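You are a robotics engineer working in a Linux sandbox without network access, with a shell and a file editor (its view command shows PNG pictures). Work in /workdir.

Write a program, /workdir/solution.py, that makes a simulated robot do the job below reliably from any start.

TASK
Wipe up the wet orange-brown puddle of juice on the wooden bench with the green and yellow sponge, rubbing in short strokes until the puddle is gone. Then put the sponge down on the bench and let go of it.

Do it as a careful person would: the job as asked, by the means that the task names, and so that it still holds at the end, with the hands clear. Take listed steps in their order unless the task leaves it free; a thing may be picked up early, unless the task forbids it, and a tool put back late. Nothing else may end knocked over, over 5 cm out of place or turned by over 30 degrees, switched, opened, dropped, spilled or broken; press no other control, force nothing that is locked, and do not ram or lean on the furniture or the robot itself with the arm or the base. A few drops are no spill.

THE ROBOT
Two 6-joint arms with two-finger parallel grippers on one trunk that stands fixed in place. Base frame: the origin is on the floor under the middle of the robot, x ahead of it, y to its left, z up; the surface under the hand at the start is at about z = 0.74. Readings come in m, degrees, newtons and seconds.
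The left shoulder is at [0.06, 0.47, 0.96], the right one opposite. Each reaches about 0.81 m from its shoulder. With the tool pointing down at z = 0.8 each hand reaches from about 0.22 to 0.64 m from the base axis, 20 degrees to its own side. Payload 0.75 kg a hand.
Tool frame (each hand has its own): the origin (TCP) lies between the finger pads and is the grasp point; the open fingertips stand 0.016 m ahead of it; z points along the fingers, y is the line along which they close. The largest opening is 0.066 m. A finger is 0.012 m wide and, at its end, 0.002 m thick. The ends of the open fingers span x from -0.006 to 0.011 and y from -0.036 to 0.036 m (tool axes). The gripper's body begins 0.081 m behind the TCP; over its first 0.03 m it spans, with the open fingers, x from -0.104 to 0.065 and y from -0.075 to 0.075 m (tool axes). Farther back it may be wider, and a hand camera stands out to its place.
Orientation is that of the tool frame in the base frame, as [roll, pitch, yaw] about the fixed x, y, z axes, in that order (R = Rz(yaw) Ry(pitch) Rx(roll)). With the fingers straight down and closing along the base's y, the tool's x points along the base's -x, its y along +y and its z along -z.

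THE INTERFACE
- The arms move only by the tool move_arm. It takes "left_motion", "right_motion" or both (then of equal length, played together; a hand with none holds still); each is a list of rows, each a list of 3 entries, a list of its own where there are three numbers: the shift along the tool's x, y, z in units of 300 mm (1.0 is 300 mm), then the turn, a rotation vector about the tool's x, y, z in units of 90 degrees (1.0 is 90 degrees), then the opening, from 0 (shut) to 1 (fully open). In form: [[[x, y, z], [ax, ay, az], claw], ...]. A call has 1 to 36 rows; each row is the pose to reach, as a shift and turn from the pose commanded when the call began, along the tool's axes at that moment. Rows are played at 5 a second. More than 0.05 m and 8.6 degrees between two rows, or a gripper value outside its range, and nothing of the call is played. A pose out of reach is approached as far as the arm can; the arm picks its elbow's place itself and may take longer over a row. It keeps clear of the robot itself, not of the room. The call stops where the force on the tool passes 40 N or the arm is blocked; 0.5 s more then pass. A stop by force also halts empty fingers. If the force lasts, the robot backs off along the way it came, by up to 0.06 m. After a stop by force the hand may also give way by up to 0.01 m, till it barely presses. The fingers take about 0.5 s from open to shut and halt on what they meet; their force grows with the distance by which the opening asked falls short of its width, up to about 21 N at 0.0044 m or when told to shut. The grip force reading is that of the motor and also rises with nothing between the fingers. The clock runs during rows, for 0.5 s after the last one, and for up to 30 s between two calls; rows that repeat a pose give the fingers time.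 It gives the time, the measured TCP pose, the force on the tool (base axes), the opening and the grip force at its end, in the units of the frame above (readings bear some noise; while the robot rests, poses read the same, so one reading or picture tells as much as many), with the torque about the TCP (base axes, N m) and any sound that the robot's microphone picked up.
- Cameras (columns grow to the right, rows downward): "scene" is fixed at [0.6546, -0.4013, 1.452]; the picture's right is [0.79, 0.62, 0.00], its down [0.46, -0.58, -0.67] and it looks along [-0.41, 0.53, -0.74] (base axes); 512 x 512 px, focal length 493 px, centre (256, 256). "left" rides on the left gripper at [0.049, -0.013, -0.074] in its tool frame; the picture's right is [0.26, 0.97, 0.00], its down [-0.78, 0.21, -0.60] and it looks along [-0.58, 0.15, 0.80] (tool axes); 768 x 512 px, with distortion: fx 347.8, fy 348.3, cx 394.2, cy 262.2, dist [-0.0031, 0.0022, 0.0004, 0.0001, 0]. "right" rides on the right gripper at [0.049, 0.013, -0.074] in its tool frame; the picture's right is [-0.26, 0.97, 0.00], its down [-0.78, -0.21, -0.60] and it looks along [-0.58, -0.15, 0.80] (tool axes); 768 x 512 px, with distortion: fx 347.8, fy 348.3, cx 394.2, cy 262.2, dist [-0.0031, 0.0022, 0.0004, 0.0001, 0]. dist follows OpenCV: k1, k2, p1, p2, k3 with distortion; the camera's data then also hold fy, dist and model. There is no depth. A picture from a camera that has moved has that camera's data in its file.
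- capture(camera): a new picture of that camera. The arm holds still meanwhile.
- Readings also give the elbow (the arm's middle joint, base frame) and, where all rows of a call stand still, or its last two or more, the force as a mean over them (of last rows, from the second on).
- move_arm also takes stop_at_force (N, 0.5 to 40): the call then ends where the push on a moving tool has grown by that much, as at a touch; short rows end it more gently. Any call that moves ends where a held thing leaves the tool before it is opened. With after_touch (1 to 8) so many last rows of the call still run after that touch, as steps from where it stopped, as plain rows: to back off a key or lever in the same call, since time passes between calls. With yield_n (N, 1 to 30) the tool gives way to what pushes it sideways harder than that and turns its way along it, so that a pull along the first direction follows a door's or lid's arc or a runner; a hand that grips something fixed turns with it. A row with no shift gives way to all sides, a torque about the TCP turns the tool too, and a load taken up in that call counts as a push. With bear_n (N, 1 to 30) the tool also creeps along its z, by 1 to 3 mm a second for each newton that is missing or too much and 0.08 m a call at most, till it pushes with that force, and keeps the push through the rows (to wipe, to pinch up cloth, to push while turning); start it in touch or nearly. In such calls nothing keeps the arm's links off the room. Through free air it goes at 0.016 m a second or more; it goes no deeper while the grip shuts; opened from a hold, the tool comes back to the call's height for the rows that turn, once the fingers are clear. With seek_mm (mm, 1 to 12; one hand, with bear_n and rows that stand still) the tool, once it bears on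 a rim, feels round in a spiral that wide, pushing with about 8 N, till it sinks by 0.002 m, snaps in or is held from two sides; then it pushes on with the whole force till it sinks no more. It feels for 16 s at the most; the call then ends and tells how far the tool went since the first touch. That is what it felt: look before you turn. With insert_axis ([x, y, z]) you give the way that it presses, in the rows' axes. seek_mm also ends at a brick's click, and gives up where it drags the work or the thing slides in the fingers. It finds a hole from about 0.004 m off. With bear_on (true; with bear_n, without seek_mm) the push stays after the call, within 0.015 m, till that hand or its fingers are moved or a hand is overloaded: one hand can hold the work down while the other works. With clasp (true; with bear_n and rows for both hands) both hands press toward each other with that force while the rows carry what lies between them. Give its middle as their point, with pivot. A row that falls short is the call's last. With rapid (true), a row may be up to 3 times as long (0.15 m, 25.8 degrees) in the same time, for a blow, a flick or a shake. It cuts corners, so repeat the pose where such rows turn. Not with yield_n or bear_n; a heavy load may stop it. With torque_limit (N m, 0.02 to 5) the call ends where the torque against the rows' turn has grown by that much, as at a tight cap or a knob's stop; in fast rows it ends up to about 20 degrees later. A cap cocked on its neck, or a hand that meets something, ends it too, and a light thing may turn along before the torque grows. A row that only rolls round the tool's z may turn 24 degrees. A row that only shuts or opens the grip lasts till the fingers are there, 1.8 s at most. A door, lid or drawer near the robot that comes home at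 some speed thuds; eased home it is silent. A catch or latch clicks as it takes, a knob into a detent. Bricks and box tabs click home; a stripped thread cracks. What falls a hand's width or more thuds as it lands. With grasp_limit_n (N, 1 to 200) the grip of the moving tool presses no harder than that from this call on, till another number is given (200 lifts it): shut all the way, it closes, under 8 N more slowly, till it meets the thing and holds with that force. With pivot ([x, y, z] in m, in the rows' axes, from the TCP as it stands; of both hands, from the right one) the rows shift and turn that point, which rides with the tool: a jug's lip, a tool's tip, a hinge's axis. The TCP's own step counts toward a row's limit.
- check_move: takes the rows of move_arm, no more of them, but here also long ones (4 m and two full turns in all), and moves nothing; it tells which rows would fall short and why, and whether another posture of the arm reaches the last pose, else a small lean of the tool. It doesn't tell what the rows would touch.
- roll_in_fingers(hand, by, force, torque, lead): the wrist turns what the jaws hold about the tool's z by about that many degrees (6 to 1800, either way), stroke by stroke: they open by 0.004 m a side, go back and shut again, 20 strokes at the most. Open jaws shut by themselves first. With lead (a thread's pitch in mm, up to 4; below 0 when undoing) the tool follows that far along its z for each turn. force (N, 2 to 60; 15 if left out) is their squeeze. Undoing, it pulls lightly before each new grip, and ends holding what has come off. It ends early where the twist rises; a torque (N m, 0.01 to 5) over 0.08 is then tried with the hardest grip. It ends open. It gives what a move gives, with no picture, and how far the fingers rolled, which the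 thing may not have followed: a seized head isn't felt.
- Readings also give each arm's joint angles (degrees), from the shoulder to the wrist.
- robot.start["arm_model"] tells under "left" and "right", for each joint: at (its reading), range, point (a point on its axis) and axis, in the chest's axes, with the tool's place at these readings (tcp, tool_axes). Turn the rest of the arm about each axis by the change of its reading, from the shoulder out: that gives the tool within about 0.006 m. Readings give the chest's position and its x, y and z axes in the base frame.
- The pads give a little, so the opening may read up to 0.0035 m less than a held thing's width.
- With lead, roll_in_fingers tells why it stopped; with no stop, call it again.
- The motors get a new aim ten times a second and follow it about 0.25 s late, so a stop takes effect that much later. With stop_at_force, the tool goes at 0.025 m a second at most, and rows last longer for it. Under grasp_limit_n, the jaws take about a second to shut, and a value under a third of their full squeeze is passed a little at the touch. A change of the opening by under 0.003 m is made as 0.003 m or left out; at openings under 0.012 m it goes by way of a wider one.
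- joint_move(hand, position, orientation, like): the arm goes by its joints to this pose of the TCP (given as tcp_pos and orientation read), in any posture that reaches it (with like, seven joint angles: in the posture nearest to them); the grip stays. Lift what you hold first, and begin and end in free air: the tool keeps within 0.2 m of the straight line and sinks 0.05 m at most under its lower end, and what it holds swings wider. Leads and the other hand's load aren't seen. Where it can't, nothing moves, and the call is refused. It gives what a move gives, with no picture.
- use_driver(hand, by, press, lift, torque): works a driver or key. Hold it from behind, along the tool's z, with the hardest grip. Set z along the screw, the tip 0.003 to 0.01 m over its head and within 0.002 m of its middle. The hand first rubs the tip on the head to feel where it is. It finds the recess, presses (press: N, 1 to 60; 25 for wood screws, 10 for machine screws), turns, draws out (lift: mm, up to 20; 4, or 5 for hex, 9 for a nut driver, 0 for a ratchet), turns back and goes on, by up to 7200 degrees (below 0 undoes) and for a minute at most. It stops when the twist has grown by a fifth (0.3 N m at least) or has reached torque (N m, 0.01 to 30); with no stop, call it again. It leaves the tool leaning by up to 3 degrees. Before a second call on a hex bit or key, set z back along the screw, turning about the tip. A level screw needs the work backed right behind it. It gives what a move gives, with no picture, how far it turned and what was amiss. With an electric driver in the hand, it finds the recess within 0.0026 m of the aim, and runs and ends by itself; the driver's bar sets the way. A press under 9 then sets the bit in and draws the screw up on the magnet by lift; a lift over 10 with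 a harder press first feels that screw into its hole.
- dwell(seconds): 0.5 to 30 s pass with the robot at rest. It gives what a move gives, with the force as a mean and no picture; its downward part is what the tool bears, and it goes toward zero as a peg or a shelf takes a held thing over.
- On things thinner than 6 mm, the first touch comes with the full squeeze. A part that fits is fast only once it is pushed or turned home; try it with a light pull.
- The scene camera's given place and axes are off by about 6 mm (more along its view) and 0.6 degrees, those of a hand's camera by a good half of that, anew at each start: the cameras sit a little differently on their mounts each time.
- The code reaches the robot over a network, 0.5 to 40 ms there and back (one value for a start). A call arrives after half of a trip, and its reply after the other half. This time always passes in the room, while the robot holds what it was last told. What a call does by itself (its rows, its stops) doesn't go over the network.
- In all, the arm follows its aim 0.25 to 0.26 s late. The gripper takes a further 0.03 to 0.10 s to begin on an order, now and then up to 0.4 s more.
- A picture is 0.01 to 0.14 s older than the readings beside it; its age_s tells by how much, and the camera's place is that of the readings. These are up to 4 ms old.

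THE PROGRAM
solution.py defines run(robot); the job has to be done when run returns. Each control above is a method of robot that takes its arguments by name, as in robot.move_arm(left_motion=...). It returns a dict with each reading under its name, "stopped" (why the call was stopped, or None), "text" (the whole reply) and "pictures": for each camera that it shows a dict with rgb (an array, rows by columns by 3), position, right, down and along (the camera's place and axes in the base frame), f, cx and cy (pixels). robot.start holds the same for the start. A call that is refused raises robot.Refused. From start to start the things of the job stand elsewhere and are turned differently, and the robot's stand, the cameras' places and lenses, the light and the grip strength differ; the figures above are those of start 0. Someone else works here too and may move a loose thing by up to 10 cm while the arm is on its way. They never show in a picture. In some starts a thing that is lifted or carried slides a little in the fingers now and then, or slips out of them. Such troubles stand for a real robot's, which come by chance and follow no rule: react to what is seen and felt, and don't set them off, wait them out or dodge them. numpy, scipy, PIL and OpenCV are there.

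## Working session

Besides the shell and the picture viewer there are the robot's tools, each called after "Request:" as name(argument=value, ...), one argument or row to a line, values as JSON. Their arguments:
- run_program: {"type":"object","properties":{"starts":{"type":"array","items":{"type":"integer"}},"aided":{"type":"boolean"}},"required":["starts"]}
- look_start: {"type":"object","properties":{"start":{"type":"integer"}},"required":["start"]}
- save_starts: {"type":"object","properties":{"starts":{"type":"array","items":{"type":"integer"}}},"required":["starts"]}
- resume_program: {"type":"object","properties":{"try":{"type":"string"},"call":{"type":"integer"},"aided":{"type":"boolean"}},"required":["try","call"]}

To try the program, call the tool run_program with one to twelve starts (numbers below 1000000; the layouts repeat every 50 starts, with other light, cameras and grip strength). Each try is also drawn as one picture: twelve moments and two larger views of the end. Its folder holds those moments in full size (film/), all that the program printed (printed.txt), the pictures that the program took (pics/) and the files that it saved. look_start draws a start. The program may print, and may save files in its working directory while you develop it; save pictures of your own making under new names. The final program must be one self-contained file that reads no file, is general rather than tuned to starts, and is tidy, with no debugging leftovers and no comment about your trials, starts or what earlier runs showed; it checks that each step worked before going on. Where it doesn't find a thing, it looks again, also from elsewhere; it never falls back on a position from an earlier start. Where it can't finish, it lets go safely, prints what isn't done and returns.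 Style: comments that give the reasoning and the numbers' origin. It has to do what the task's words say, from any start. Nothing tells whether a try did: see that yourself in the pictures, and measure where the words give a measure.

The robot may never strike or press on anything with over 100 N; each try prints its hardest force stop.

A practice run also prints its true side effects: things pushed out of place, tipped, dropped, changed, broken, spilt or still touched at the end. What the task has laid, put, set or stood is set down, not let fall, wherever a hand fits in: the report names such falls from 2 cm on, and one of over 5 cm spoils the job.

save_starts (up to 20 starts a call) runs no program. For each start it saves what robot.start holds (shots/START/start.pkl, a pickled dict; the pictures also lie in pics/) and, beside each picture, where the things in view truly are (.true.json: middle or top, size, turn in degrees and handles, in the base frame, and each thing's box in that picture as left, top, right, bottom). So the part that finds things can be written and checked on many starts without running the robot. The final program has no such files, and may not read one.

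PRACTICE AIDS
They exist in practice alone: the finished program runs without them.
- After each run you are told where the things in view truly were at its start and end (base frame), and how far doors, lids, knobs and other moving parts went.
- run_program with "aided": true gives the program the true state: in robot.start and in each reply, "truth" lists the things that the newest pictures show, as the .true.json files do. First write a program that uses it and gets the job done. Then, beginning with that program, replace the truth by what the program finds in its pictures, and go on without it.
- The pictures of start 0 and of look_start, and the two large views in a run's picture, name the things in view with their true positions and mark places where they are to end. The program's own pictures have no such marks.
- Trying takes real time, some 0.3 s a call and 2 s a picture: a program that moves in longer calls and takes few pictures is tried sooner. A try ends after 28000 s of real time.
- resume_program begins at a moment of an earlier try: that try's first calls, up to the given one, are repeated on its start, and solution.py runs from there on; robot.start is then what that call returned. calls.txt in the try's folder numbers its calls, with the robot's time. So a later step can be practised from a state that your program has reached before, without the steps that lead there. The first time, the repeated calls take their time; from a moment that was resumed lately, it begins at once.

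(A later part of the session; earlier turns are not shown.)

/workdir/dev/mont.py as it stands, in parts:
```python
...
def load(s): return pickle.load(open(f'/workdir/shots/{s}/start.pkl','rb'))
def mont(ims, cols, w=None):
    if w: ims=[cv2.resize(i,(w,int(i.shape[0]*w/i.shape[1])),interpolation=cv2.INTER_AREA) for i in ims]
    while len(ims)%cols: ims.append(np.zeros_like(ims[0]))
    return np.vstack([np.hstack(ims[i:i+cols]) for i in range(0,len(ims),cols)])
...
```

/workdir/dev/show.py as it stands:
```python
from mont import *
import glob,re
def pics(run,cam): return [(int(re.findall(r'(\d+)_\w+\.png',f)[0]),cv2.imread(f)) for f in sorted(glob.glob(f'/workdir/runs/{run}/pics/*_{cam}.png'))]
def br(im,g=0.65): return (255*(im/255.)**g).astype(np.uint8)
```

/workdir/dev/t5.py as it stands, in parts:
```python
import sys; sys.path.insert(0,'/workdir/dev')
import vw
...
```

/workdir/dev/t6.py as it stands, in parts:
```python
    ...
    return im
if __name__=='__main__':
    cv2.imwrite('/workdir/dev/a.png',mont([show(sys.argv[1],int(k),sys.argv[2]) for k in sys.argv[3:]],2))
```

Request:
run_program(
  starts=[8,14,17,0],
)

```text
start 8: the program crashed; ended at 5 s after 3 calls; force stops 0; side effects: sponge was laid on the spill, not wiped over it; picture: runs/010_start8/film.png
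truly, at the start (base frame, m): sponge middle [0.321, -0.268, 0.756]; work bench top [0.685, 0.32, 0.74], turned -90.0 degrees; down key socket middle [0.444, 0.265, 0.747], slid to -0.0 (shut 0.0, open 0.0); dish cloth middle [0.711, -0.311, 0.741], its own corners [[0.556, -0.152, 0.741], [0.553, -0.455, 0.742], [0.857, -0.463, 0.741], [0.859, -0.161, 0.743]], 100% lying open; left key socket middle [0.443, 0.284, 0.747], slid to -0.0 (shut 0.0, open 0.0); page up key socket middle [0.501, 0.249, 0.747], slid to -0.0 (shut 0.0, open 0.0); home key socket middle [0.52, 0.25, 0.747], slid to -0.0 (shut 0.0, open 0.0); ctrl key socket middle [0.442, 0.303, 0.747], slid to -0.0 (shut 0.0, open 0.0); fn key socket middle [0.441, 0.322, 0.747], slid to -0.0 (shut 0.0, open 0.0); alt key socket middle [0.44, 0.341, 0.747], slid to -0.0 (shut 0.0, open 0.0); dot key socket middle [0.459, 0.337, 0.747], slid to -0.0 (shut 0.0, open 0.0); comma key socket middle [0.458, 0.356, 0.747], slid to -0.0 (shut 0.0, open 0.0); red key switch middle [0.598, 0.303, 0.749], turned -85.0 degrees; half-built keyboard middle [0.475, 0.39, 0.75], turned -87.0 degrees
truly, at the end (base frame, m): sponge middle [0.321, -0.268, 0.756]; work bench top [0.685, 0.32, 0.74], turned -90.0 degrees; alt key socket middle [0.44, 0.341, 0.747], slid to -0.0 (shut 0.0, open 0.0); fn key socket middle [0.441, 0.322, 0.747], slid to -0.0 (shut 0.0, open 0.0); ctrl key socket middle [0.442, 0.303, 0.747], slid to -0.0 (shut 0.0, open 0.0); comma key socket middle [0.458, 0.356, 0.747], slid to -0.0 (shut 0.0, open 0.0); dot key socket middle [0.459, 0.337, 0.747], slid to -0.0 (shut 0.0, open 0.0); left key socket middle [0.443, 0.284, 0.747], slid to -0.0 (shut 0.0, open 0.0); down key socket middle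 [0.444, 0.265, 0.747], slid to -0.0 (shut 0.0, open 0.0); letter keycap middle [0.471, 0.461, 0.768], turned -90.0 degrees; half-built keyboard middle [0.475, 0.39, 0.75], turned -87.0 degrees; letter keycap middle [0.47, 0.48, 0.768], turned -90.0 degrees; letter keycap middle [0.49, 0.467, 0.768], turned -90.0 degrees; letter keycap middle [0.469, 0.499, 0.768], turned -90.0 degrees; letter keycap middle [0.489, 0.486, 0.768], turned -90.0 degrees; letter keycap middle [0.488, 0.505, 0.768], turned -90.0 degrees
truly, parts that move: down key socket slides from 0 (shut) to 0 (open) mm: -0 at the start, -0 to -0 on the way, -0 at the end; left key socket slides from 0 (shut) to 0 (open) mm: -0 at the start, -0 to -0 on the way, -0 at the end; page up key socket slides from 0 (shut) to 0 (open) mm: -0 at the start, -0 to -0 on the way, -0 at the end; home key socket slides from 0 (shut) to 0 (open) mm: -0 at the start, -0 to -0 on the way, -0 at the end; ctrl key socket slides from 0 (shut) to 0 (open) mm: -0 at the start, -0 to -0 on the way, -0 at the end; fn key socket slides from 0 (shut) to 0 (open) mm: -0 at the start, -0 to -0 on the way, -0 at the end; alt key socket slides from 0 (shut) to 0 (open) mm: -0 at the start, -0 to -0 on the way, -0 at the end; dot key socket slides from 0 (shut) to 0 (open) mm: -0 at the start, -0 to -0 on the way, -0 at the end
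Traceback (most recent call last):
  File "solution.py", line 651, in run
    job.work()
    ~~~~~~~~^^
  File "solution.py", line 621, in work
    reference = find_puddle(self.right.look_at(centre))
                            ~~~~~~~~~~~~~~~~~~^^^^^^^^
  File "solution.py", line 359, in look_at
    return self.look()
           ~~~~~~~~~^^
  File "solution.py", line 344, in look
    self.robot.shots = self.shot = getattr(self.robot, 'shots', 0) + 1  #DBG
                                   ~~~~~~~~~~~~~~~~~~~~~~~~~~~~~~~~^~~
TypeError: unsupported operand type(s) for +: 'function' and 'int'

start 14: the program crashed; ended at 5 s after 3 calls; force stops 0; side effects: sponge was laid on the spill, not wiped over it; picture: runs/010_start14/film.png
truly, at the start (base frame, m): sponge middle [0.408, -0.14, 0.756]; work bench top [0.685, 0.32, 0.74], turned -90.0 degrees; right key socket middle [0.445, 0.246, 0.747], slid to -0.0 (shut 0.0, open 0.0); down key socket middle [0.444, 0.265, 0.747], slid to -0.0 (shut 0.0, open 0.0); end key socket middle [0.463, 0.247, 0.747], slid to -0.0 (shut 0.0, open 0.0); left key socket middle [0.443, 0.284, 0.747], slid to -0.0 (shut 0.0, open 0.0); up key socket middle [0.462, 0.266, 0.747], slid to -0.0 (shut 0.0, open 0.0); page down key socket middle [0.482, 0.248, 0.747], slid to -0.0 (shut 0.0, open 0.0); shift key socket middle [0.461, 0.292, 0.747], slid to -0.0 (shut 0.0, open 0.0); page up key socket middle [0.501, 0.249, 0.747], slid to -0.0 (shut 0.0, open 0.0); enter key socket middle [0.481, 0.279, 0.747], slid to -0.0 (shut 0.0, open 0.0); backslash key socket middle [0.5, 0.272, 0.747], slid to -0.0 (shut 0.0, open 0.0); home key socket middle [0.52, 0.25, 0.747], slid to -0.0 (shut 0.0, open 0.0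); alt key socket middle [0.44, 0.341, 0.747], slid to -0.0 (shut 0.0, open 0.0); close bracket key socket middle [0.499, 0.296, 0.747], slid to -0.0 (shut 0.0, open 0.0); back key socket middle [0.519, 0.278, 0.747], slid to -0.0 (shut 0.0, open 0.0)
truly, at the end (base frame, m): sponge middle [0.408, -0.14, 0.756]; work bench top [0.685, 0.32, 0.74], turned -90.0 degrees; alt key socket middle [0.44, 0.341, 0.747], slid to -0.0 (shut 0.0, open 0.0); left key socket middle [0.443, 0.284, 0.747], slid to -0.0 (shut 0.0, open 0.0); down key socket middle [0.444, 0.265, 0.747], slid to -0.0 (shut 0.0, open 0.0); letter keycap middle [0.471, 0.461, 0.768], turned -90.0 degrees; shift key socket middle [0.461, 0.292, 0.747], slid to -0.0 (shut 0.0, open 0.0); half-built keyboard middle [0.475, 0.39, 0.75], turned -87.0 degrees; right key socket middle [0.445, 0.246, 0.747], slid to -0.0 (shut 0.0, open 0.0); letter keycap middle [0.47, 0.48, 0.768], turned -90.0 degrees; up key socket middle [0.462, 0.266, 0.747], slid to -0.0 (shut 0.0, open 0.0); letter keycap middle [0.49, 0.467, 0.768], turned -90.0 degrees; letter keycap middle [0.469, 0.499, 0.768], turned -90.0 degrees; enter key socket middle [0.481, 0.279, 0.747], slid to -0.0 (shut 0.0, open 0.0); end key socket middle [0.463, 0.247, 0.747], slid to -0.0 (shut 0.0, open 0.0); letter keycap middle [0.489, 0.486, 0.768], turned -90.0 degrees
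truly, parts that move: right key socket slides from 0 (shut) to 0 (open) mm: -0 at the start, -0 to -0 on the way, -0 at the end; down key socket slides from 0 (shut) to 0 (open) mm: -0 at the start, -0 to -0 on the way, -0 at the end; end key socket slides from 0 (shut) to 0 (open) mm: -0 at the start, -0 to -0 on the way, -0 at the end; left key socket slides from 0 (shut) to 0 (open) mm: -0 at the start, -0 to -0 on the way, -0 at the end; up key socket slides from 0 (shut) to 0 (open) mm: -0 at the start, -0 to -0 on the way, -0 at the end; page down key socket slides from 0 (shut) to 0 (open) mm: -0 at the start, -0 to -0 on the way, -0 at the end; shift key socket slides from 0 (shut) to 0 (open) mm: -0 at the start, -0 to -0 on the way, -0 at the end; page up key socket slides from 0 (shut) to 0 (open) mm: -0 at the start, -0 to -0 on the way, -0 at the end
Traceback (most recent call last):
  File "solution.py", line 651, in run
    job.work()
    ~~~~~~~~^^
  File "solution.py", line 621, in work
    reference = find_puddle(self.right.look_at(centre))
                            ~~~~~~~~~~~~~~~~~~^^^^^^^^
  File "solution.py", line 359, in look_at
    return self.look()
           ~~~~~~~~~^^
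  File "solution.py", line 344, in look
    self.robot.shots = self.shot = getattr(self.robot, 'shots', 0) + 1  #DBG
                                   ~~~~~~~~~~~~~~~~~~~~~~~~~~~~~~~~^~~
TypeError: unsupported operand type(s) for +: 'function' and 'int'

start 17: the program crashed; ended at 4 s after 3 calls; force stops 0; side effects: sponge was laid on the spill, not wiped over it; picture: runs/010_start17/film.png
truly, at the start (base frame, m): sponge middle [0.467, -0.102, 0.756]; work bench top [0.685, 0.37, 0.74], turned -90.0 degrees; right key socket middle [0.445, 0.296, 0.747], slid to -0.0 (shut 0.0, open 0.0); down key socket middle [0.444, 0.315, 0.747], slid to -0.0 (shut 0.0, open 0.0); end key socket middle [0.463, 0.297, 0.747], slid to -0.0 (shut 0.0, open 0.0); left key socket middle [0.443, 0.334, 0.747], slid to -0.0 (shut 0.0, open 0.0); up key socket middle [0.462, 0.316, 0.747], slid to -0.0 (shut 0.0, open 0.0); page down key socket middle [0.482, 0.298, 0.747], slid to -0.0 (shut 0.0, open 0.0); ctrl key socket middle [0.442, 0.353, 0.747], slid to -0.0 (shut 0.0, open 0.0); shift key socket middle [0.461, 0.342, 0.747], slid to -0.0 (shut 0.0, open 0.0); page up key socket middle [0.501, 0.299, 0.747], slid to -0.0 (shut 0.0, open 0.0); enter key socket middle [0.481, 0.329, 0.747], slid to -0.0 (shut 0.0, open 0.0); fn key socket middle [0.441, 0.372, 0.747], slid to -0.0 (shut 0.0, open 0.0); backslash key socket middle [0.5, 0.322, 0.747], slid to -0.0 (shut 0.0, open 0.0); home key socket middle [0.52, 0.3, 0.747], slid to -0.0 (shut 0.0, open 0.0); alt key socket middle [0.44, 0.391, 0.747], slid to -0.0 (shut 0.0, open 0.0)
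truly, at the end (base frame, m): sponge middle [0.467, -0.102, 0.756]; work bench top [0.685, 0.37, 0.74], turned -90.0 degrees; fn key socket middle [0.441, 0.372, 0.747], slid to -0.0 (shut 0.0, open 0.0); ctrl key socket middle [0.442, 0.353, 0.747], slid to -0.0 (shut 0.0, open 0.0); alt key socket middle [0.44, 0.391, 0.747], slid to -0.0 (shut 0.0, open 0.0); left key socket middle [0.443, 0.334, 0.747], slid to -0.0 (shut 0.0, open 0.0); down key socket middle [0.444, 0.315, 0.747], slid to -0.0 (shut 0.0, open 0.0); right key socket middle [0.445, 0.296, 0.747], slid to -0.0 (shut 0.0, open 0.0); shift key socket middle [0.461, 0.342, 0.747], slid to -0.0 (shut 0.0, open 0.0); up key socket middle [0.462, 0.316, 0.747], slid to -0.0 (shut 0.0, open 0.0); end key socket middle [0.463, 0.297, 0.747], slid to -0.0 (shut 0.0, open 0.0); enter key socket middle [0.481, 0.329, 0.747], slid to -0.0 (shut 0.0, open 0.0); page down key socket middle [0.482, 0.298, 0.747], slid to -0.0 (shut 0.0, open 0.0); half-built keyboard middle [0.475, 0.44, 0.75], turned -87.0 degrees; open bracket key socket middle [0.498, 0.365, 0.747], slid to -0.0 (shut 0.0, open 0.0); close bracket key socket middle [0.499, 0.346, 0.747], slid to -0.0 (shut 0.0, open 0.0)
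truly, parts that move: right key socket slides from 0 (shut) to 0 (open) mm: -0 at the start, -0 to -0 on the way, -0 at the end; down key socket slides from 0 (shut) to 0 (open) mm: -0 at the start, -0 to -0 on the way, -0 at the end; end key socket slides from 0 (shut) to 0 (open) mm: -0 at the start, -0 to -0 on the way, -0 at the end; left key socket slides from 0 (shut) to 0 (open) mm: -0 at the start, -0 to -0 on the way, -0 at the end; up key socket slides from 0 (shut) to 0 (open) mm: -0 at the start, -0 to -0 on the way, -0 at the end; page down key socket slides from 0 (shut) to 0 (open) mm: -0 at the start, -0 to -0 on the way, -0 at the end; ctrl key socket slides from 0 (shut) to 0 (open) mm: -0 at the start, -0 to -0 on the way, -0 at the end; shift key socket slides from 0 (shut) to 0 (open) mm: -0 at the start, -0 to -0 on the way, -0 at the end
Traceback (most recent call last):
  File "solution.py", line 651, in run
    job.work()
    ~~~~~~~~^^
  File "solution.py", line 621, in work
    reference = find_puddle(self.right.look_at(centre))
                            ~~~~~~~~~~~~~~~~~~^^^^^^^^
  File "solution.py", line 359, in look_at
    return self.look()
           ~~~~~~~~~^^
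  File "solution.py", line 344, in look
    self.robot.shots = self.shot = getattr(self.robot, 'shots', 0) + 1  #DBG
                                   ~~~~~~~~~~~~~~~~~~~~~~~~~~~~~~~~^~~
TypeError: unsupported operand type(s) for +: 'function' and 'int'

start 0: the program crashed; ended at 5 s after 3 calls; force stops 0; side effects: sponge was laid on the spill, not wiped over it; picture: runs/010_start0/film.png
truly, at the start (base frame, m): sponge middle [0.29, -0.11, 0.756]; work bench top [0.785, 0.37, 0.74], turned -90.0 degrees; right key socket middle [0.545, 0.296, 0.747], slid to -0.0 (shut 0.0, open 0.0); down key socket middle [0.544, 0.315, 0.747], slid to -0.0 (shut 0.0, open 0.0); end key socket middle [0.564, 0.297, 0.747], slid to -0.0 (shut 0.0, open 0.0); up key socket middle [0.563, 0.316, 0.747], slid to -0.0 (shut 0.0, open 0.0); page down key socket middle [0.583, 0.298, 0.747], slid to -0.0 (shut 0.0, open 0.0); page up key socket middle [0.601, 0.299, 0.747], slid to -0.0 (shut 0.0, open 0.0); enter key socket middle [0.581, 0.328, 0.747], slid to -0.0 (shut 0.0, open 0.0); backslash key socket middle [0.6, 0.322, 0.747], slid to -0.0 (shut 0.0, open 0.0); home key socket middle [0.62, 0.3, 0.747], slid to -0.0 (shut 0.0, open 0.0); close bracket key socket middle [0.599, 0.346, 0.747], slid to -0.0 (shut 0.0, open 0.0); back key socket middle [0.619, 0.328, 0.747], slid to -0.0 (shut 0.0, open 0.0); equals key socket middle [0.617, 0.356, 0.747], slid to -0.0 (shut 0.0, open 0.0); half-built keyboard middle [0.575, 0.44, 0.75], turned -87.0 degrees; red key switch middle [0.698, 0.353, 0.749], turned -85.0 degrees
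truly, at the end (base frame, m): sponge middle [0.29, -0.11, 0.756]; work bench top [0.785, 0.37, 0.74], turned -90.0 degrees; down key socket middle [0.544, 0.315, 0.747], slid to -0.0 (shut 0.0, open 0.0); right key socket middle [0.545, 0.296, 0.747], slid to -0.0 (shut 0.0, open 0.0); up key socket middle [0.563, 0.316, 0.747], slid to -0.0 (shut 0.0, open 0.0); end key socket middle [0.564, 0.297, 0.747], slid to -0.0 (shut 0.0, open 0.0); enter key socket middle [0.581, 0.328, 0.747], slid to -0.0 (shut 0.0, open 0.0); page down key socket middle [0.583, 0.298, 0.747], slid to -0.0 (shut 0.0, open 0.0); half-built keyboard middle [0.575, 0.44, 0.75], turned -87.0 degrees; letter keycap middle [0.571, 0.511, 0.768], turned -90.0 degrees; close bracket key socket middle [0.599, 0.346, 0.747], slid to -0.0 (shut 0.0, open 0.0); backslash key socket middle [0.6, 0.322, 0.747], slid to -0.0 (shut 0.0, open 0.0); page up key socket middle [0.601, 0.299, 0.747], slid to -0.0 (shut 0.0, open 0.0); letter keycap middle [0.57, 0.53, 0.768], turned -90.0 degrees; equals key socket middle [0.617, 0.356, 0.747], slid to -0.0 (shut 0.0, open 0.0); letter keycap middle [0.59, 0.517, 0.768], turned -90.0 degrees
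truly, parts that move: right key socket slides from 0 (shut) to 0 (open) mm: -0 at the start, -0 to -0 on the way, -0 at the end; down key socket slides from 0 (shut) to 0 (open) mm: -0 at the start, -0 to -0 on the way, -0 at the end; end key socket slides from 0 (shut) to 0 (open) mm: -0 at the start, -0 to -0 on the way, -0 at the end; up key socket slides from 0 (shut) to 0 (open) mm: -0 at the start, -0 to -0 on the way, -0 at the end; page down key socket slides from 0 (shut) to 0 (open) mm: -0 at the start, -0 to -0 on the way, -0 at the end; page up key socket slides from 0 (shut) to 0 (open) mm: -0 at the start, -0 to -0 on the way, -0 at the end; enter key socket slides from 0 (shut) to 0 (open) mm: -0 at the start, -0 to -0 on the way, -0 at the end; backslash key socket slides from 0 (shut) to 0 (open) mm: -0 at the start, -0 to -0 on the way, -0 at the end
Traceback (most recent call last):
  File "solution.py", line 651, in run
    job.work()
    ~~~~~~~~^^
  File "solution.py", line 621, in work
    reference = find_puddle(self.right.look_at(centre))
                            ~~~~~~~~~~~~~~~~~~^^^^^^^^
  File "solution.py", line 359, in look_at
    return self.look()
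           ~~~~~~~~~^^
  File "solution.py", line 344, in look
    self.robot.shots = self.shot = getattr(self.robot, 'shots', 0) + 1  #DBG
                                   ~~~~~~~~~~~~~~~~~~~~~~~~~~~~~~~~^~~
TypeError: unsupported operand type(s) for +: 'function' and 'int'
```

```bash
cd /workdir; sed -i "s/        self.robot.shots = self.shot = getattr(self.robot, 'shots', 0) + 1  #DBG/        Arm.shots = self.shot = getattr(Arm, 'shots', 0) + 1  #DBG/" dev/main.py; cp dev/main.py solution.py; cat runs/010_start8/log.txt
```

```text
(no output)
```

Request:
run_program(
  starts=[8,14],
)

```text
start 8: the program ran to its end; ended at 113 s after 83 calls; force stops 0; side effects: none; picture: runs/011_start8/film.png
truly, at the start (base frame, m): sponge middle [0.321, -0.268, 0.756]; work bench top [0.685, 0.32, 0.74], turned -90.0 degrees; down key socket middle [0.444, 0.265, 0.747], slid to -0.0 (shut 0.0, open 0.0); dish cloth middle [0.711, -0.311, 0.741], its own corners [[0.556, -0.152, 0.741], [0.553, -0.455, 0.742], [0.857, -0.463, 0.741], [0.859, -0.161, 0.743]], 100% lying open; left key socket middle [0.443, 0.284, 0.747], slid to -0.0 (shut 0.0, open 0.0); page up key socket middle [0.501, 0.249, 0.747], slid to -0.0 (shut 0.0, open 0.0); home key socket middle [0.52, 0.25, 0.747], slid to -0.0 (shut 0.0, open 0.0); ctrl key socket middle [0.442, 0.303, 0.747], slid to -0.0 (shut 0.0, open 0.0); fn key socket middle [0.441, 0.322, 0.747], slid to -0.0 (shut 0.0, open 0.0); alt key socket middle [0.44, 0.341, 0.747], slid to -0.0 (shut 0.0, open 0.0); dot key socket middle [0.459, 0.337, 0.747], slid to -0.0 (shut 0.0, open 0.0); comma key socket middle [0.458, 0.356, 0.747], slid to -0.0 (shut 0.0, open 0.0); red key switch middle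 [0.598, 0.303, 0.749], turned -85.0 degrees; half-built keyboard middle [0.475, 0.39, 0.75], turned -87.0 degrees
truly, at the end (base frame, m): sponge middle [0.297, 0.004, 0.756]; half-built keyboard middle [0.475, 0.39, 0.75], turned -87.0 degrees; red key switch middle [0.592, 0.335, 0.749], turned -96.0 degrees; red key switch middle [0.598, 0.303, 0.749], turned -85.0 degrees; switch tray middle [0.61, 0.34, 0.749], turned -83.0 degrees; brown key switch middle [0.624, 0.343, 0.749], turned -72.0 degrees; brown key switch middle [0.629, 0.307, 0.749], turned -74.0 degrees
truly, parts that move: down key socket slides from 0 (shut) to 0 (open) mm: -0 at the start, -0 to -0 on the way, -0 at the end; left key socket slides from 0 (shut) to 0 (open) mm: -0 at the start, -0 to -0 on the way, -0 at the end; page up key socket slides from 0 (shut) to 0 (open) mm: -0 at the start, -0 to -0 on the way, -0 at the end; home key socket slides from 0 (shut) to 0 (open) mm: -0 at the start, -0 to -0 on the way, -0 at the end; ctrl key socket slides from 0 (shut) to 0 (open) mm: -0 at the start, -0 to -0 on the way, -0 at the end; fn key socket slides from 0 (shut) to 0 (open) mm: -0 at the start, -0 to -0 on the way, -0 at the end; alt key socket slides from 0 (shut) to 0 (open) mm: -0 at the start, -0 to -0 on the way, -0 at the end; dot key socket slides from 0 (shut) to 0 (open) mm: -0 at the start, -0 to -0 on the way, -0 at the end

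start 14: the program ran to its end; ended at 169 s after 104 calls; force stops 0; side effects: none; picture: runs/011_start14/film.png
truly, at the start (base frame, m): sponge middle [0.408, -0.14, 0.756]; work bench top [0.685, 0.32, 0.74], turned -90.0 degrees; right key socket middle [0.445, 0.246, 0.747], slid to -0.0 (shut 0.0, open 0.0); down key socket middle [0.444, 0.265, 0.747], slid to -0.0 (shut 0.0, open 0.0); end key socket middle [0.463, 0.247, 0.747], slid to -0.0 (shut 0.0, open 0.0); left key socket middle [0.443, 0.284, 0.747], slid to -0.0 (shut 0.0, open 0.0); up key socket middle [0.462, 0.266, 0.747], slid to -0.0 (shut 0.0, open 0.0); page down key socket middle [0.482, 0.248, 0.747], slid to -0.0 (shut 0.0, open 0.0); shift key socket middle [0.461, 0.292, 0.747], slid to -0.0 (shut 0.0, open 0.0); page up key socket middle [0.501, 0.249, 0.747], slid to -0.0 (shut 0.0, open 0.0); enter key socket middle [0.481, 0.279, 0.747], slid to -0.0 (shut 0.0, open 0.0); backslash key socket middle [0.5, 0.272, 0.747], slid to -0.0 (shut 0.0, open 0.0); home key socket middle [0.52, 0.25, 0.747], slid to -0.0 (shut 0.0, open 0.0); alt key socket middle [0.44, 0.341, 0.747], slid to -0.0 (shut 0.0, open 0.0); close bracket key socket middle [0.499, 0.296, 0.747], slid to -0.0 (shut 0.0, open 0.0); back key socket middle [0.519, 0.278, 0.747], slid to -0.0 (shut 0.0, open 0.0)
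truly, at the end (base frame, m): sponge middle [0.302, -0.016, 0.756]; switch tray middle [0.61, 0.34, 0.749], turned -83.0 degrees
truly, parts that move: right key socket slides from 0 (shut) to 0 (open) mm: -0 at the start, -0 to -0 on the way, -0 at the end; down key socket slides from 0 (shut) to 0 (open) mm: -0 at the start, -0 to -0 on the way, -0 at the end; end key socket slides from 0 (shut) to 0 (open) mm: -0 at the start, -0 to -0 on the way, -0 at the end; left key socket slides from 0 (shut) to 0 (open) mm: -0 at the start, -0 to -0 on the way, -0 at the end; up key socket slides from 0 (shut) to 0 (open) mm: -0 at the start, -0 to -0 on the way, -0 at the end; page down key socket slides from 0 (shut) to 0 (open) mm: -0 at the start, -0 to -0 on the way, -0 at the end; shift key socket slides from 0 (shut) to 0 (open) mm: -0 at the start, -0 to -0 on the way, -0 at the end; page up key socket slides from 0 (shut) to 0 (open) mm: -0 at the start, -0 to -0 on the way, -0 at the end
```

```bash
cd /workdir; cat runs/011_start8/log.txt | cut -c1-150; echo; grep -v "rub  \|carry" runs/011_start14/log.txt | cut -c1-150; cat runs/011_start14/printed.txt
```

```text
  mount right [-0.8 -0.3  2.1] 1.00
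puddle [405.8  52.  740. ] 5076 ref (array([400.6,  47.4, 740. ]), np.int64(4820)) spot [300.   0. 772.]
grasp right top [ 323.4 -272.6  772. ] swing 7 lean 5 wipes False
  hover  #2 q 1.00 tips [-34.5  21.   78. ] roll -6.5 yaw -2.4 n [0.8 1. ] top [ 325.8 -270.3  768.8] z 863.0
  down   #3 q 1.00 tips [-17.4  16.7  51.4] roll -8.3 yaw -0.5 n [1.1 0.9] top [ 325.3 -269.4  769.4] z 836.9
  down   #4 q 1.00 tips [-4.4 18.5 26.2] roll -7.7 yaw 0.2 n [0.9 1.5] top [ 325.3 -268.3  769.3] z 811.1
  down   #5 q 1.00 tips [-0.6 12.2 14.8] roll -7.4 yaw 0.2 n [1.2 1.7] top [ 324.5 -268.4  769.3] z 799.8
  down   #6 q 1.00 tips [1.3 5.7 8.7] roll -7.7 yaw 0.2 n [1.3 1.5] top [ 324.  -268.4  769.4] z 794.0
  diag   #7 q 1.00 tips [1.7 2.3 4.8] roll -7.9 yaw 0.2 n [1.3 1.3] top [ 324.2 -268.4  769.3] z 790.1
  diag   #8 q 0.98 tips [ 2.8 -0.2  0.5] roll -8.0 yaw 0.1 n [1.2 1.1] top [ 323.6 -268.4  769.3] z 785.8
  diag   #9 q 0.92 tips [ 3.1 -0.9 -2.6] roll -8.1 yaw 0.8 n [1.4 1. ] top [ 325.1 -269.5  769.1] z 782.5
  diag   #10 q 0.89 tips [ 3.8 -0.9 -6.4] roll -8.0 yaw 2.0 n [1.3 1.1] top [ 326.7 -271.4  769.4] z 779.1
  diag   #11 q 0.78 tips [  4.8  -1.9 -10.4] roll -7.1 yaw 4.2 n [1.4 1.9] top [ 327.5 -273.   769.4] z 775.1
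  in     #12 q 0.90 tips [  4.8  -0.3 -17.9] roll -1.7 yaw 4.2 n [1.2 0.3] top [ 328.1 -276.2  768.8] z 767.0
  shut   t 22.7 tcp [ 334.4 -270.5  767.2] F [-7.1 -4.7  6.5] gap 45.6 grip 5.7 
  lift   t 24.5 tcp [ 329.9 -274.1  790.5] F [ -1.   -0.4 -11. ] gap 45.6 grip 5.5 
  carry  t 28.0 tcp [308.   -0.2 800.1] F [ -8.3 -16.5   2. ] gap 45.6 grip 4.9 
  carry  t 30.2 tcp [300.3   1.2 769.9] F [ -7.9 -15.5   3. ] gap 45.6 grip 5.3 
  touch  t 31.9 tcp [300.    0.7 767.4] F [ -6.1 -12.7   5.4] gap 45.6 grip 4.9 
  open   #13 q 0.87 tips [  4.8   0.2 -16.4] roll -1.1 yaw 4.0 n [1.6 1. ] top [296.5  -5.5 767.5] z 767.2
  out    #14 q 0.84 tips [-62.8  -0.2  -7.2] roll 0.1 yaw -1.6 n [0.3 2.1] top [294.   -6.7 766.7] z 776.1
grasp left top [294.   -6.7 766.7] swing -51 lean 5 wipes True
  mount left [ 3.1  0.9 -2.5] 0.80
  hover  #15 q 1.00 tips [-36.4 -25.9  78.6] roll 9.4 yaw 6.7 n [1.3 1.1] top [294.4  -5.5 769.1] z 865.0
  mount left [ 3.2  1.  -2.7] 0.79
  down   #16 q 1.00 tips [-16.1 -17.3  45.4] roll 7.8 yaw -0.1 n [1.3 1. ] top [294.9  -6.3 770.2] z 832.3
  mount left [ 2.8  1.  -3. ] 0.95
  down   #17 q 1.00 tips [ -5.1 -21.1  24.5] roll 8.5 yaw -0.7 n [1.  1.6] top [295.7  -7.9 770.8] z 812.1
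  down   #18 q 0.99 tips [  2.1 -10.1  14.8] roll 8.4 yaw -0.6 n [1.3 1.3] top [295.9  -7.3 771.1] z 802.2
  down   #19 q 0.93 tips [-1.3 -6.2  8. ] roll 8.0 yaw -0.6 n [1.1 1.1] top [295.6  -7.2 771.4] z 795.6
  diag   #20 q 0.95 tips [-1.1 -2.6  3.8] roll 8.1 yaw -0.5 n [1.  1.2] top [295.8  -7.  771.3] z 791.2
  diag   #21 q 0.93 tips [-1.2  0.4 -0.2] roll 8.1 yaw -0.5 n [0.9 1.3] top [296.   -6.9 771.4] z 787.3
  diag   #22 q 0.91 tips [-0.6  0.7 -4. ] roll 8.2 yaw -0.4 n [0.9 1.3] top [298.4  -8.6 771.4] z 783.5
  diag   #23 q 0.91 tips [-0.2  0.6 -6.9] roll 8.3 yaw -0.2 n [0.9 1.3] top [301.3 -10.5 771.3] z 780.5
  in     #24 q 0.94 tips [  0.4   0.7 -17.7] roll 0.5 yaw -0.5 n [0.  1.5] top [303.1 -11.7 771.2] z 769.8
  shut   t 59.0 tcp [301.2 -14.7 770.4] F [-2.4  4.2  4.1] gap 45.6 grip 5.6 
  lift   t 60.7 tcp [298.2  -9.  782.9] F [-1.5  5.9 -8. ] gap 45.6 grip 4.8 
rub 6 places [375.   76.8 434.7  31.9]
  carry  t 63.6 tcp [374.6  73.  793.8] F [ 13.3 -16.   -5.6] gap 45.6 grip 4.8 
  carry  t 65.4 tcp [379.3  73.1 790.3] F [ 5.8 -5.3  2.9] gap 45.6 grip 4.8 
  rub    t 70.5 tcp [371.1  71.1 766.4] F [-6.5  2.2  6.5] gap 45.6 grip 5.5 
  rub    t 74.0 tcp [388.7  84.6 764.7] F [-3.1 -1.9  7.3] gap 46.0 grip 5.4 
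  rub    t 78.0 tcp [411.7  59.9 764.1] F [-4.8 -1.   8.3] gap 46.0 grip 5.5 
  rub    t 81.9 tcp [398.5  48.3 763.6] F [-3.  -2.3  8.5] gap 46.0 grip 5.7 
  rub    t 85.9 tcp [420.2  22.1 763.1] F [-5.3  2.1  8.2] gap 46.0 grip 5.2 
  rub    t 89.4 tcp [435.4  31.5 762.2] F [ 1.  -5.   8.2] gap 46.0 grip 5.6 
  lift   t 91.4 tcp [433.5  44.1 773.3] F [ 0.4  0.9 -7.8] gap 45.6 grip 5.5 
  carry  t 93.9 tcp [315.9 165.8 792.7] F [ 10.8 -11.4  -5.7] gap 45.6 grip 5.0 
left [] max 0.031 mean 0.003 nan 0.00
  carry  t 100.9 tcp [299.6  -0.8 802. ] F [-10.1  17.8   0.5] gap 45.6 grip 4.9 
  carry  t 102.8 tcp [298.7   1.2 773.7] F [-9.  16.1  4.1] gap 45.6 grip 5.3 
  touch  t 104.6 tcp [298.9   0.8 770.1] F [-7.8 13.7  5.5] gap 45.6 grip 5.3 
  open   #26 q 0.99 tips [  1.5  -0.5 -17. ] roll -2.4 yaw 0.5 n [ 1.  -1.4] top [298.7   3.6 770.7] z 769.9
  out    #27 q 0.86 tips [-65.8  -0.   -6. ] roll -0.8 yaw 3.3 n [0.5 0.1] top [294.6   2.8 770.1] z 780.8
END wiped True 113.1

  mount right [-3.6 -3.3  3.6] 1.00
puddle [401.9  66.1 740. ] 5108 ref (array([394.3,  51. , 740. ]), np.int64(4996)) spot [300.   0. 772.]
grasp left top [ 406.6 -127.6  772. ] swing 16 lean 35 wipes True
  mount left [ 0.1 -2.7 -2.3] 0.92
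  hover  #2 q 0.99 tips [-93.5  27.6  87.8] roll -5.9 yaw -2.3 n [1.8 1.4] top [ 409.2 -132.7  767.2] z 872.6
  mount left [ 0.1 -2.7 -2.4] 0.98
  down   #3 q 0.99 tips [-42.   17.8  46.4] roll -7.7 yaw -0.2 n [1.7 1.6] top [ 409.4 -134.8  768.2] z 830.7
  down   #4 q 0.94 tips [-19.7  17.7  24.6] roll -7.6 yaw 0.2 n [1.9 1.9] top [ 409.8 -135.3  768.9] z 808.8
  down   #5 q 0.92 tips [-9.9 13.8 14.4] roll -7.6 yaw 0.3 n [1.8 1.9] top [ 409.8 -135.2  769. ] z 798.6
  down   #6 q 0.99 tips [-5.3  6.   9.1] roll -8.0 yaw 0.1 n [1.7 1.4] top [ 409.7 -135.6  768.9] z 793.3
  diag   #7 q 0.99 tips [-4.8  2.8  4.3] roll -8.1 yaw 0.1 n [1.8 1.4] top [ 409.7 -135.5  768.7] z 788.4
  diag   #8 q 0.94 tips [-5.4  0.3 -0.3] roll -8.4 yaw -0.1 n [1.6 1. ] top [ 410.  -135.9  768.5] z 783.7
  diag   #9 q 0.89 tips [-5.9 -0.5 -4.1] roll -8.5 yaw -0.7 n [1.6 0.9] top [ 409.1 -137.   768.6] z 780.0
  diag   #10 q 0.89 tips [-5.4 -0.9 -6.4] roll -8.5 yaw -0.5 n [1.5 1. ] top [ 407.7 -140.   768.6] z 777.6
  diag   #11 q 0.85 tips [-5.1 -1.8 -9.1] roll -8.0 yaw -1.1 n [1.7 1.4] top [ 407.3 -141.1  769. ] z 775.4
  in     #12 q 0.64 tips [ -5.   -0.9 -19.4] roll -0.6 yaw -2.2 n [1.5 1. ] top [ 406.3 -142.2  768.3] z 764.6
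  STOP   t 26.6 tcp [ 399.2 -136.8  765.3] F [ 1.5 -4.9  1. ] gap 45.3 grip 5.8 stopped in row 2 (left hand): the held thing left the tool; the comman
  shut   t 26.6 tcp [ 399.2 -136.8  765.3] F [ 1.5 -4.9  1. ] gap 45.3 grip 5.8 stopped in row 2 (left hand): the held thing left the tool; the comman
  lift   t 28.3 tcp [ 396.9 -131.8  778.6] F [ 10.9 -24.2  -8.4] gap 45.1 grip 6.0 
rub 6 places [370.7  90.3 431.3  46.7]
  lift   t 55.7 tcp [432.9  54.7 772.5] F [  9.1 -10.3 -10.2] gap 46.0 grip 5.8 
left [124] max 0.126 mean 0.014 nan 0.20
rub 1 places [392.7  95.9 392.7  95.9]
  lift   t 72.4 tcp [395.5  90.4 777.2] F [  6.9  -7.6 -10.9] gap 46.0 grip 6.3 
left [40] max 0.105 mean 0.009 nan 0.20
rub 1 places [396.6  96.  396.6  96. ]
  lift   t 88.5 tcp [400.2  92.4 774.9] F [  5.3  -4.9 -10.6] gap 46.0 grip 5.6 
left [44] max 0.100 mean 0.010 nan 0.18
rub 2 places [396.4  93.3 396.8  92.8]
  lift   t 108.2 tcp [403.1  96.7 772.9] F [  9.3 -12.1 -11.3] gap 45.4 grip 5.7 
left [112] max 0.109 mean 0.011 nan 0.15
rub 4 places [388.4  98.7 398.3  87.6]
  lift   t 132.8 tcp [400.7  97.2 772.7] F [  8.8  -9.  -11.9] gap 45.4 grip 5.5 
left [112] max 0.119 mean 0.010 nan 0.17
rub 4 places [379.4  99.2 395.2  81.3]
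  lift   t 147.9 tcp [366.3  88.2 781.1] F [  3.1  -5.7 -10.8] gap 45.4 grip 5.8 
  STOP   t 149.9 tcp [332.4 136.5 784. ] F [-1.8  3.3 -0.1] gap 46.0 grip 5.6 stopped in row 4 (left hand): the held thing left the tool; the commande
left [188] max 0.103 mean 0.006 nan 0.19
  touch  t 159.9 tcp [300.1  -0.3 766. ] F [-7.8 12.1  8.1] gap 46.2 grip 5.5 
  open   #19 q 0.72 tips [ -5.2  -0.7 -18.8] roll -0.5 yaw -0.9 n [0.6 1.1] top [303.9 -10.9 769.2] z 766.1
  out    #20 q 0.84 tips [-72.4   0.5  -6.3] roll 0.5 yaw -1.2 n [0.3 1.9] top [305.  -10.9 768.1] z 777.8
END wiped False 168.8
```

View /workdir/runs/011_start8/film.png

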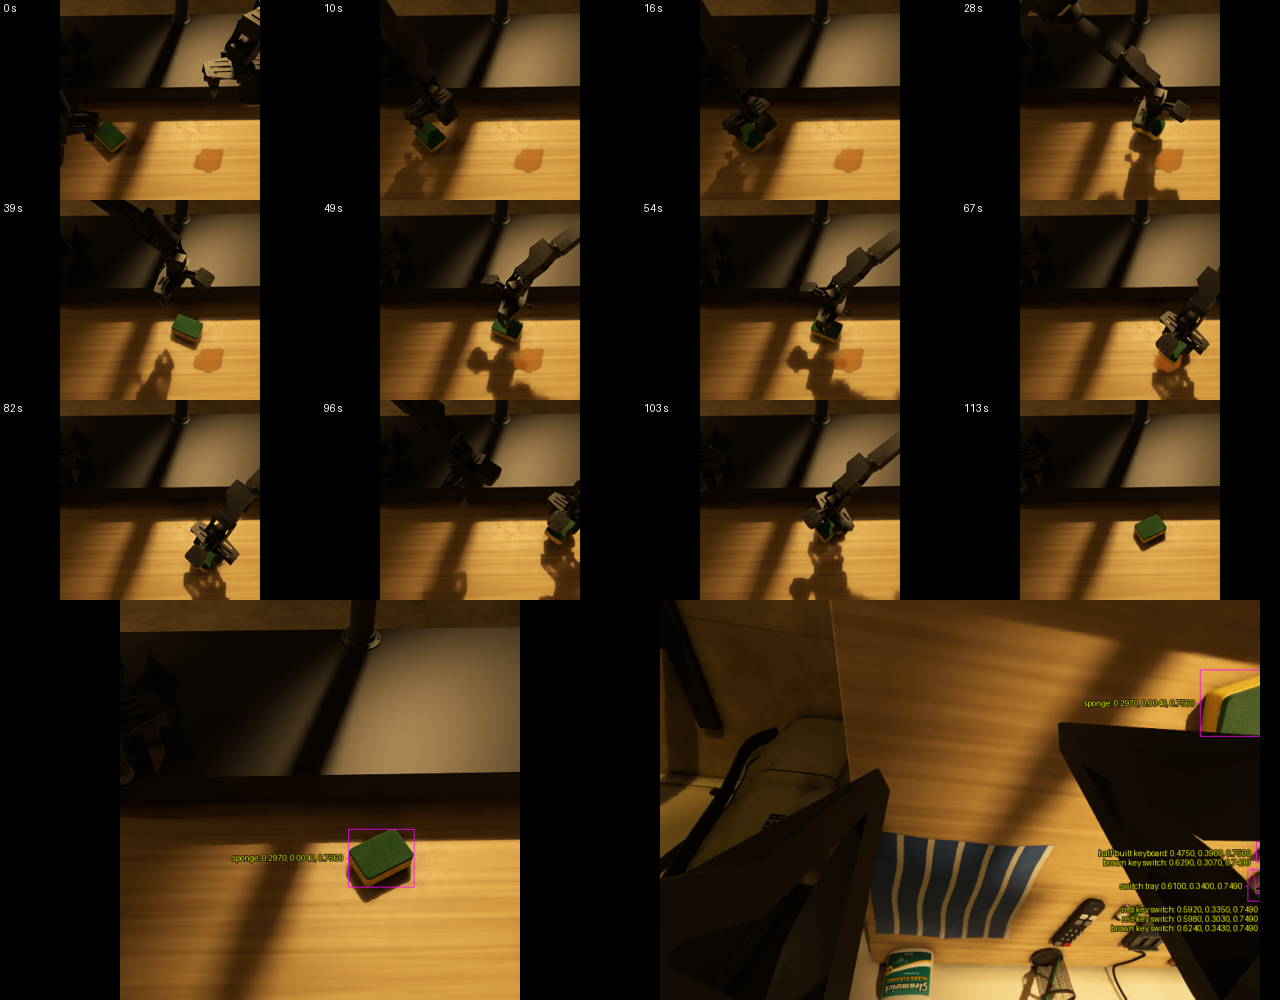

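```bash
cd /workdir; grep -n "stopped in" runs/011_start14/log.txt | cut -c1-400; cat > dev/chk.py <<'E'
import sys; sys.path.insert(0,'/workdir/dev')
from show import *
import os
def shots(run):
    fs=sorted(glob.glob(f'/workdir/runs/{run}/pics/*_left.png')+glob.glob(f'/workdir/runs/{run}/pics/*_right.png'))
    return [None]+[f for f in fs if not os.path.basename(f).startswith('000')]
if __name__=='__main__':
    run=sys.argv[1]; S=shots(run); ims=[]
    for k in map(int,sys.argv[2:]):
        im=br(cv2.imread(S[k]),0.8); cv2.putText(im,str(k),(5,40),0,1.2,(255,255,255),2); ims.append(im)
        f=f'/workdir/runs/{run}/red{k}.npz'
        if os.path.exists(f):
            d=np.load(f); red=d['red']; ref=d['ref']; i,j=np.argwhere(ref).mean(0).astype(int)
            c=cv2.applyColorMap(np.clip(80+np.nan_to_num(red)*700,0,255).astype(np.uint8),cv2.COLORMAP_JET); c[np.isnan(red)]=0
            c[ref&~cv2.erode(ref.astype(np.uint8),None).astype(bool)]=255
            ims.append(cv2.resize(c[i-64:i+64,j-96:j+96],(768,512),interpolation=0))
    cv2.imwrite('/workdir/dev/a.png',mont(ims,2 if len(ims)<5 else 3,640 if len(ims)<5 else 520))
E
python3 dev/chk.py 011_start14 1 12 13 15
```

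```text
17:  STOP   t 26.6 tcp [ 399.2 -136.8  765.3] F [ 1.5 -4.9  1. ] gap 45.3 grip 5.8 stopped in row 2 (left hand): the held thing left the tool; the commanded pose is now the measured one
18:  shut   t 26.6 tcp [ 399.2 -136.8  765.3] F [ 1.5 -4.9  1. ] gap 45.3 grip 5.8 stopped in row 2 (left hand): the held thing left the tool; the commanded pose is now the measured one
72:  STOP   t 149.9 tcp [332.4 136.5 784. ] F [-1.8  3.3 -0.1] gap 46.0 grip 5.6 stopped in row 4 (left hand): the held thing left the tool; the commanded pose is now the measured one
73:  carry  t 149.9 tcp [332.4 136.5 784. ] F [-1.8  3.3 -0.1] gap 46.0 grip 5.6 stopped in row 4 (left hand): the held thing left the tool; the commanded pose is now the measured one
```

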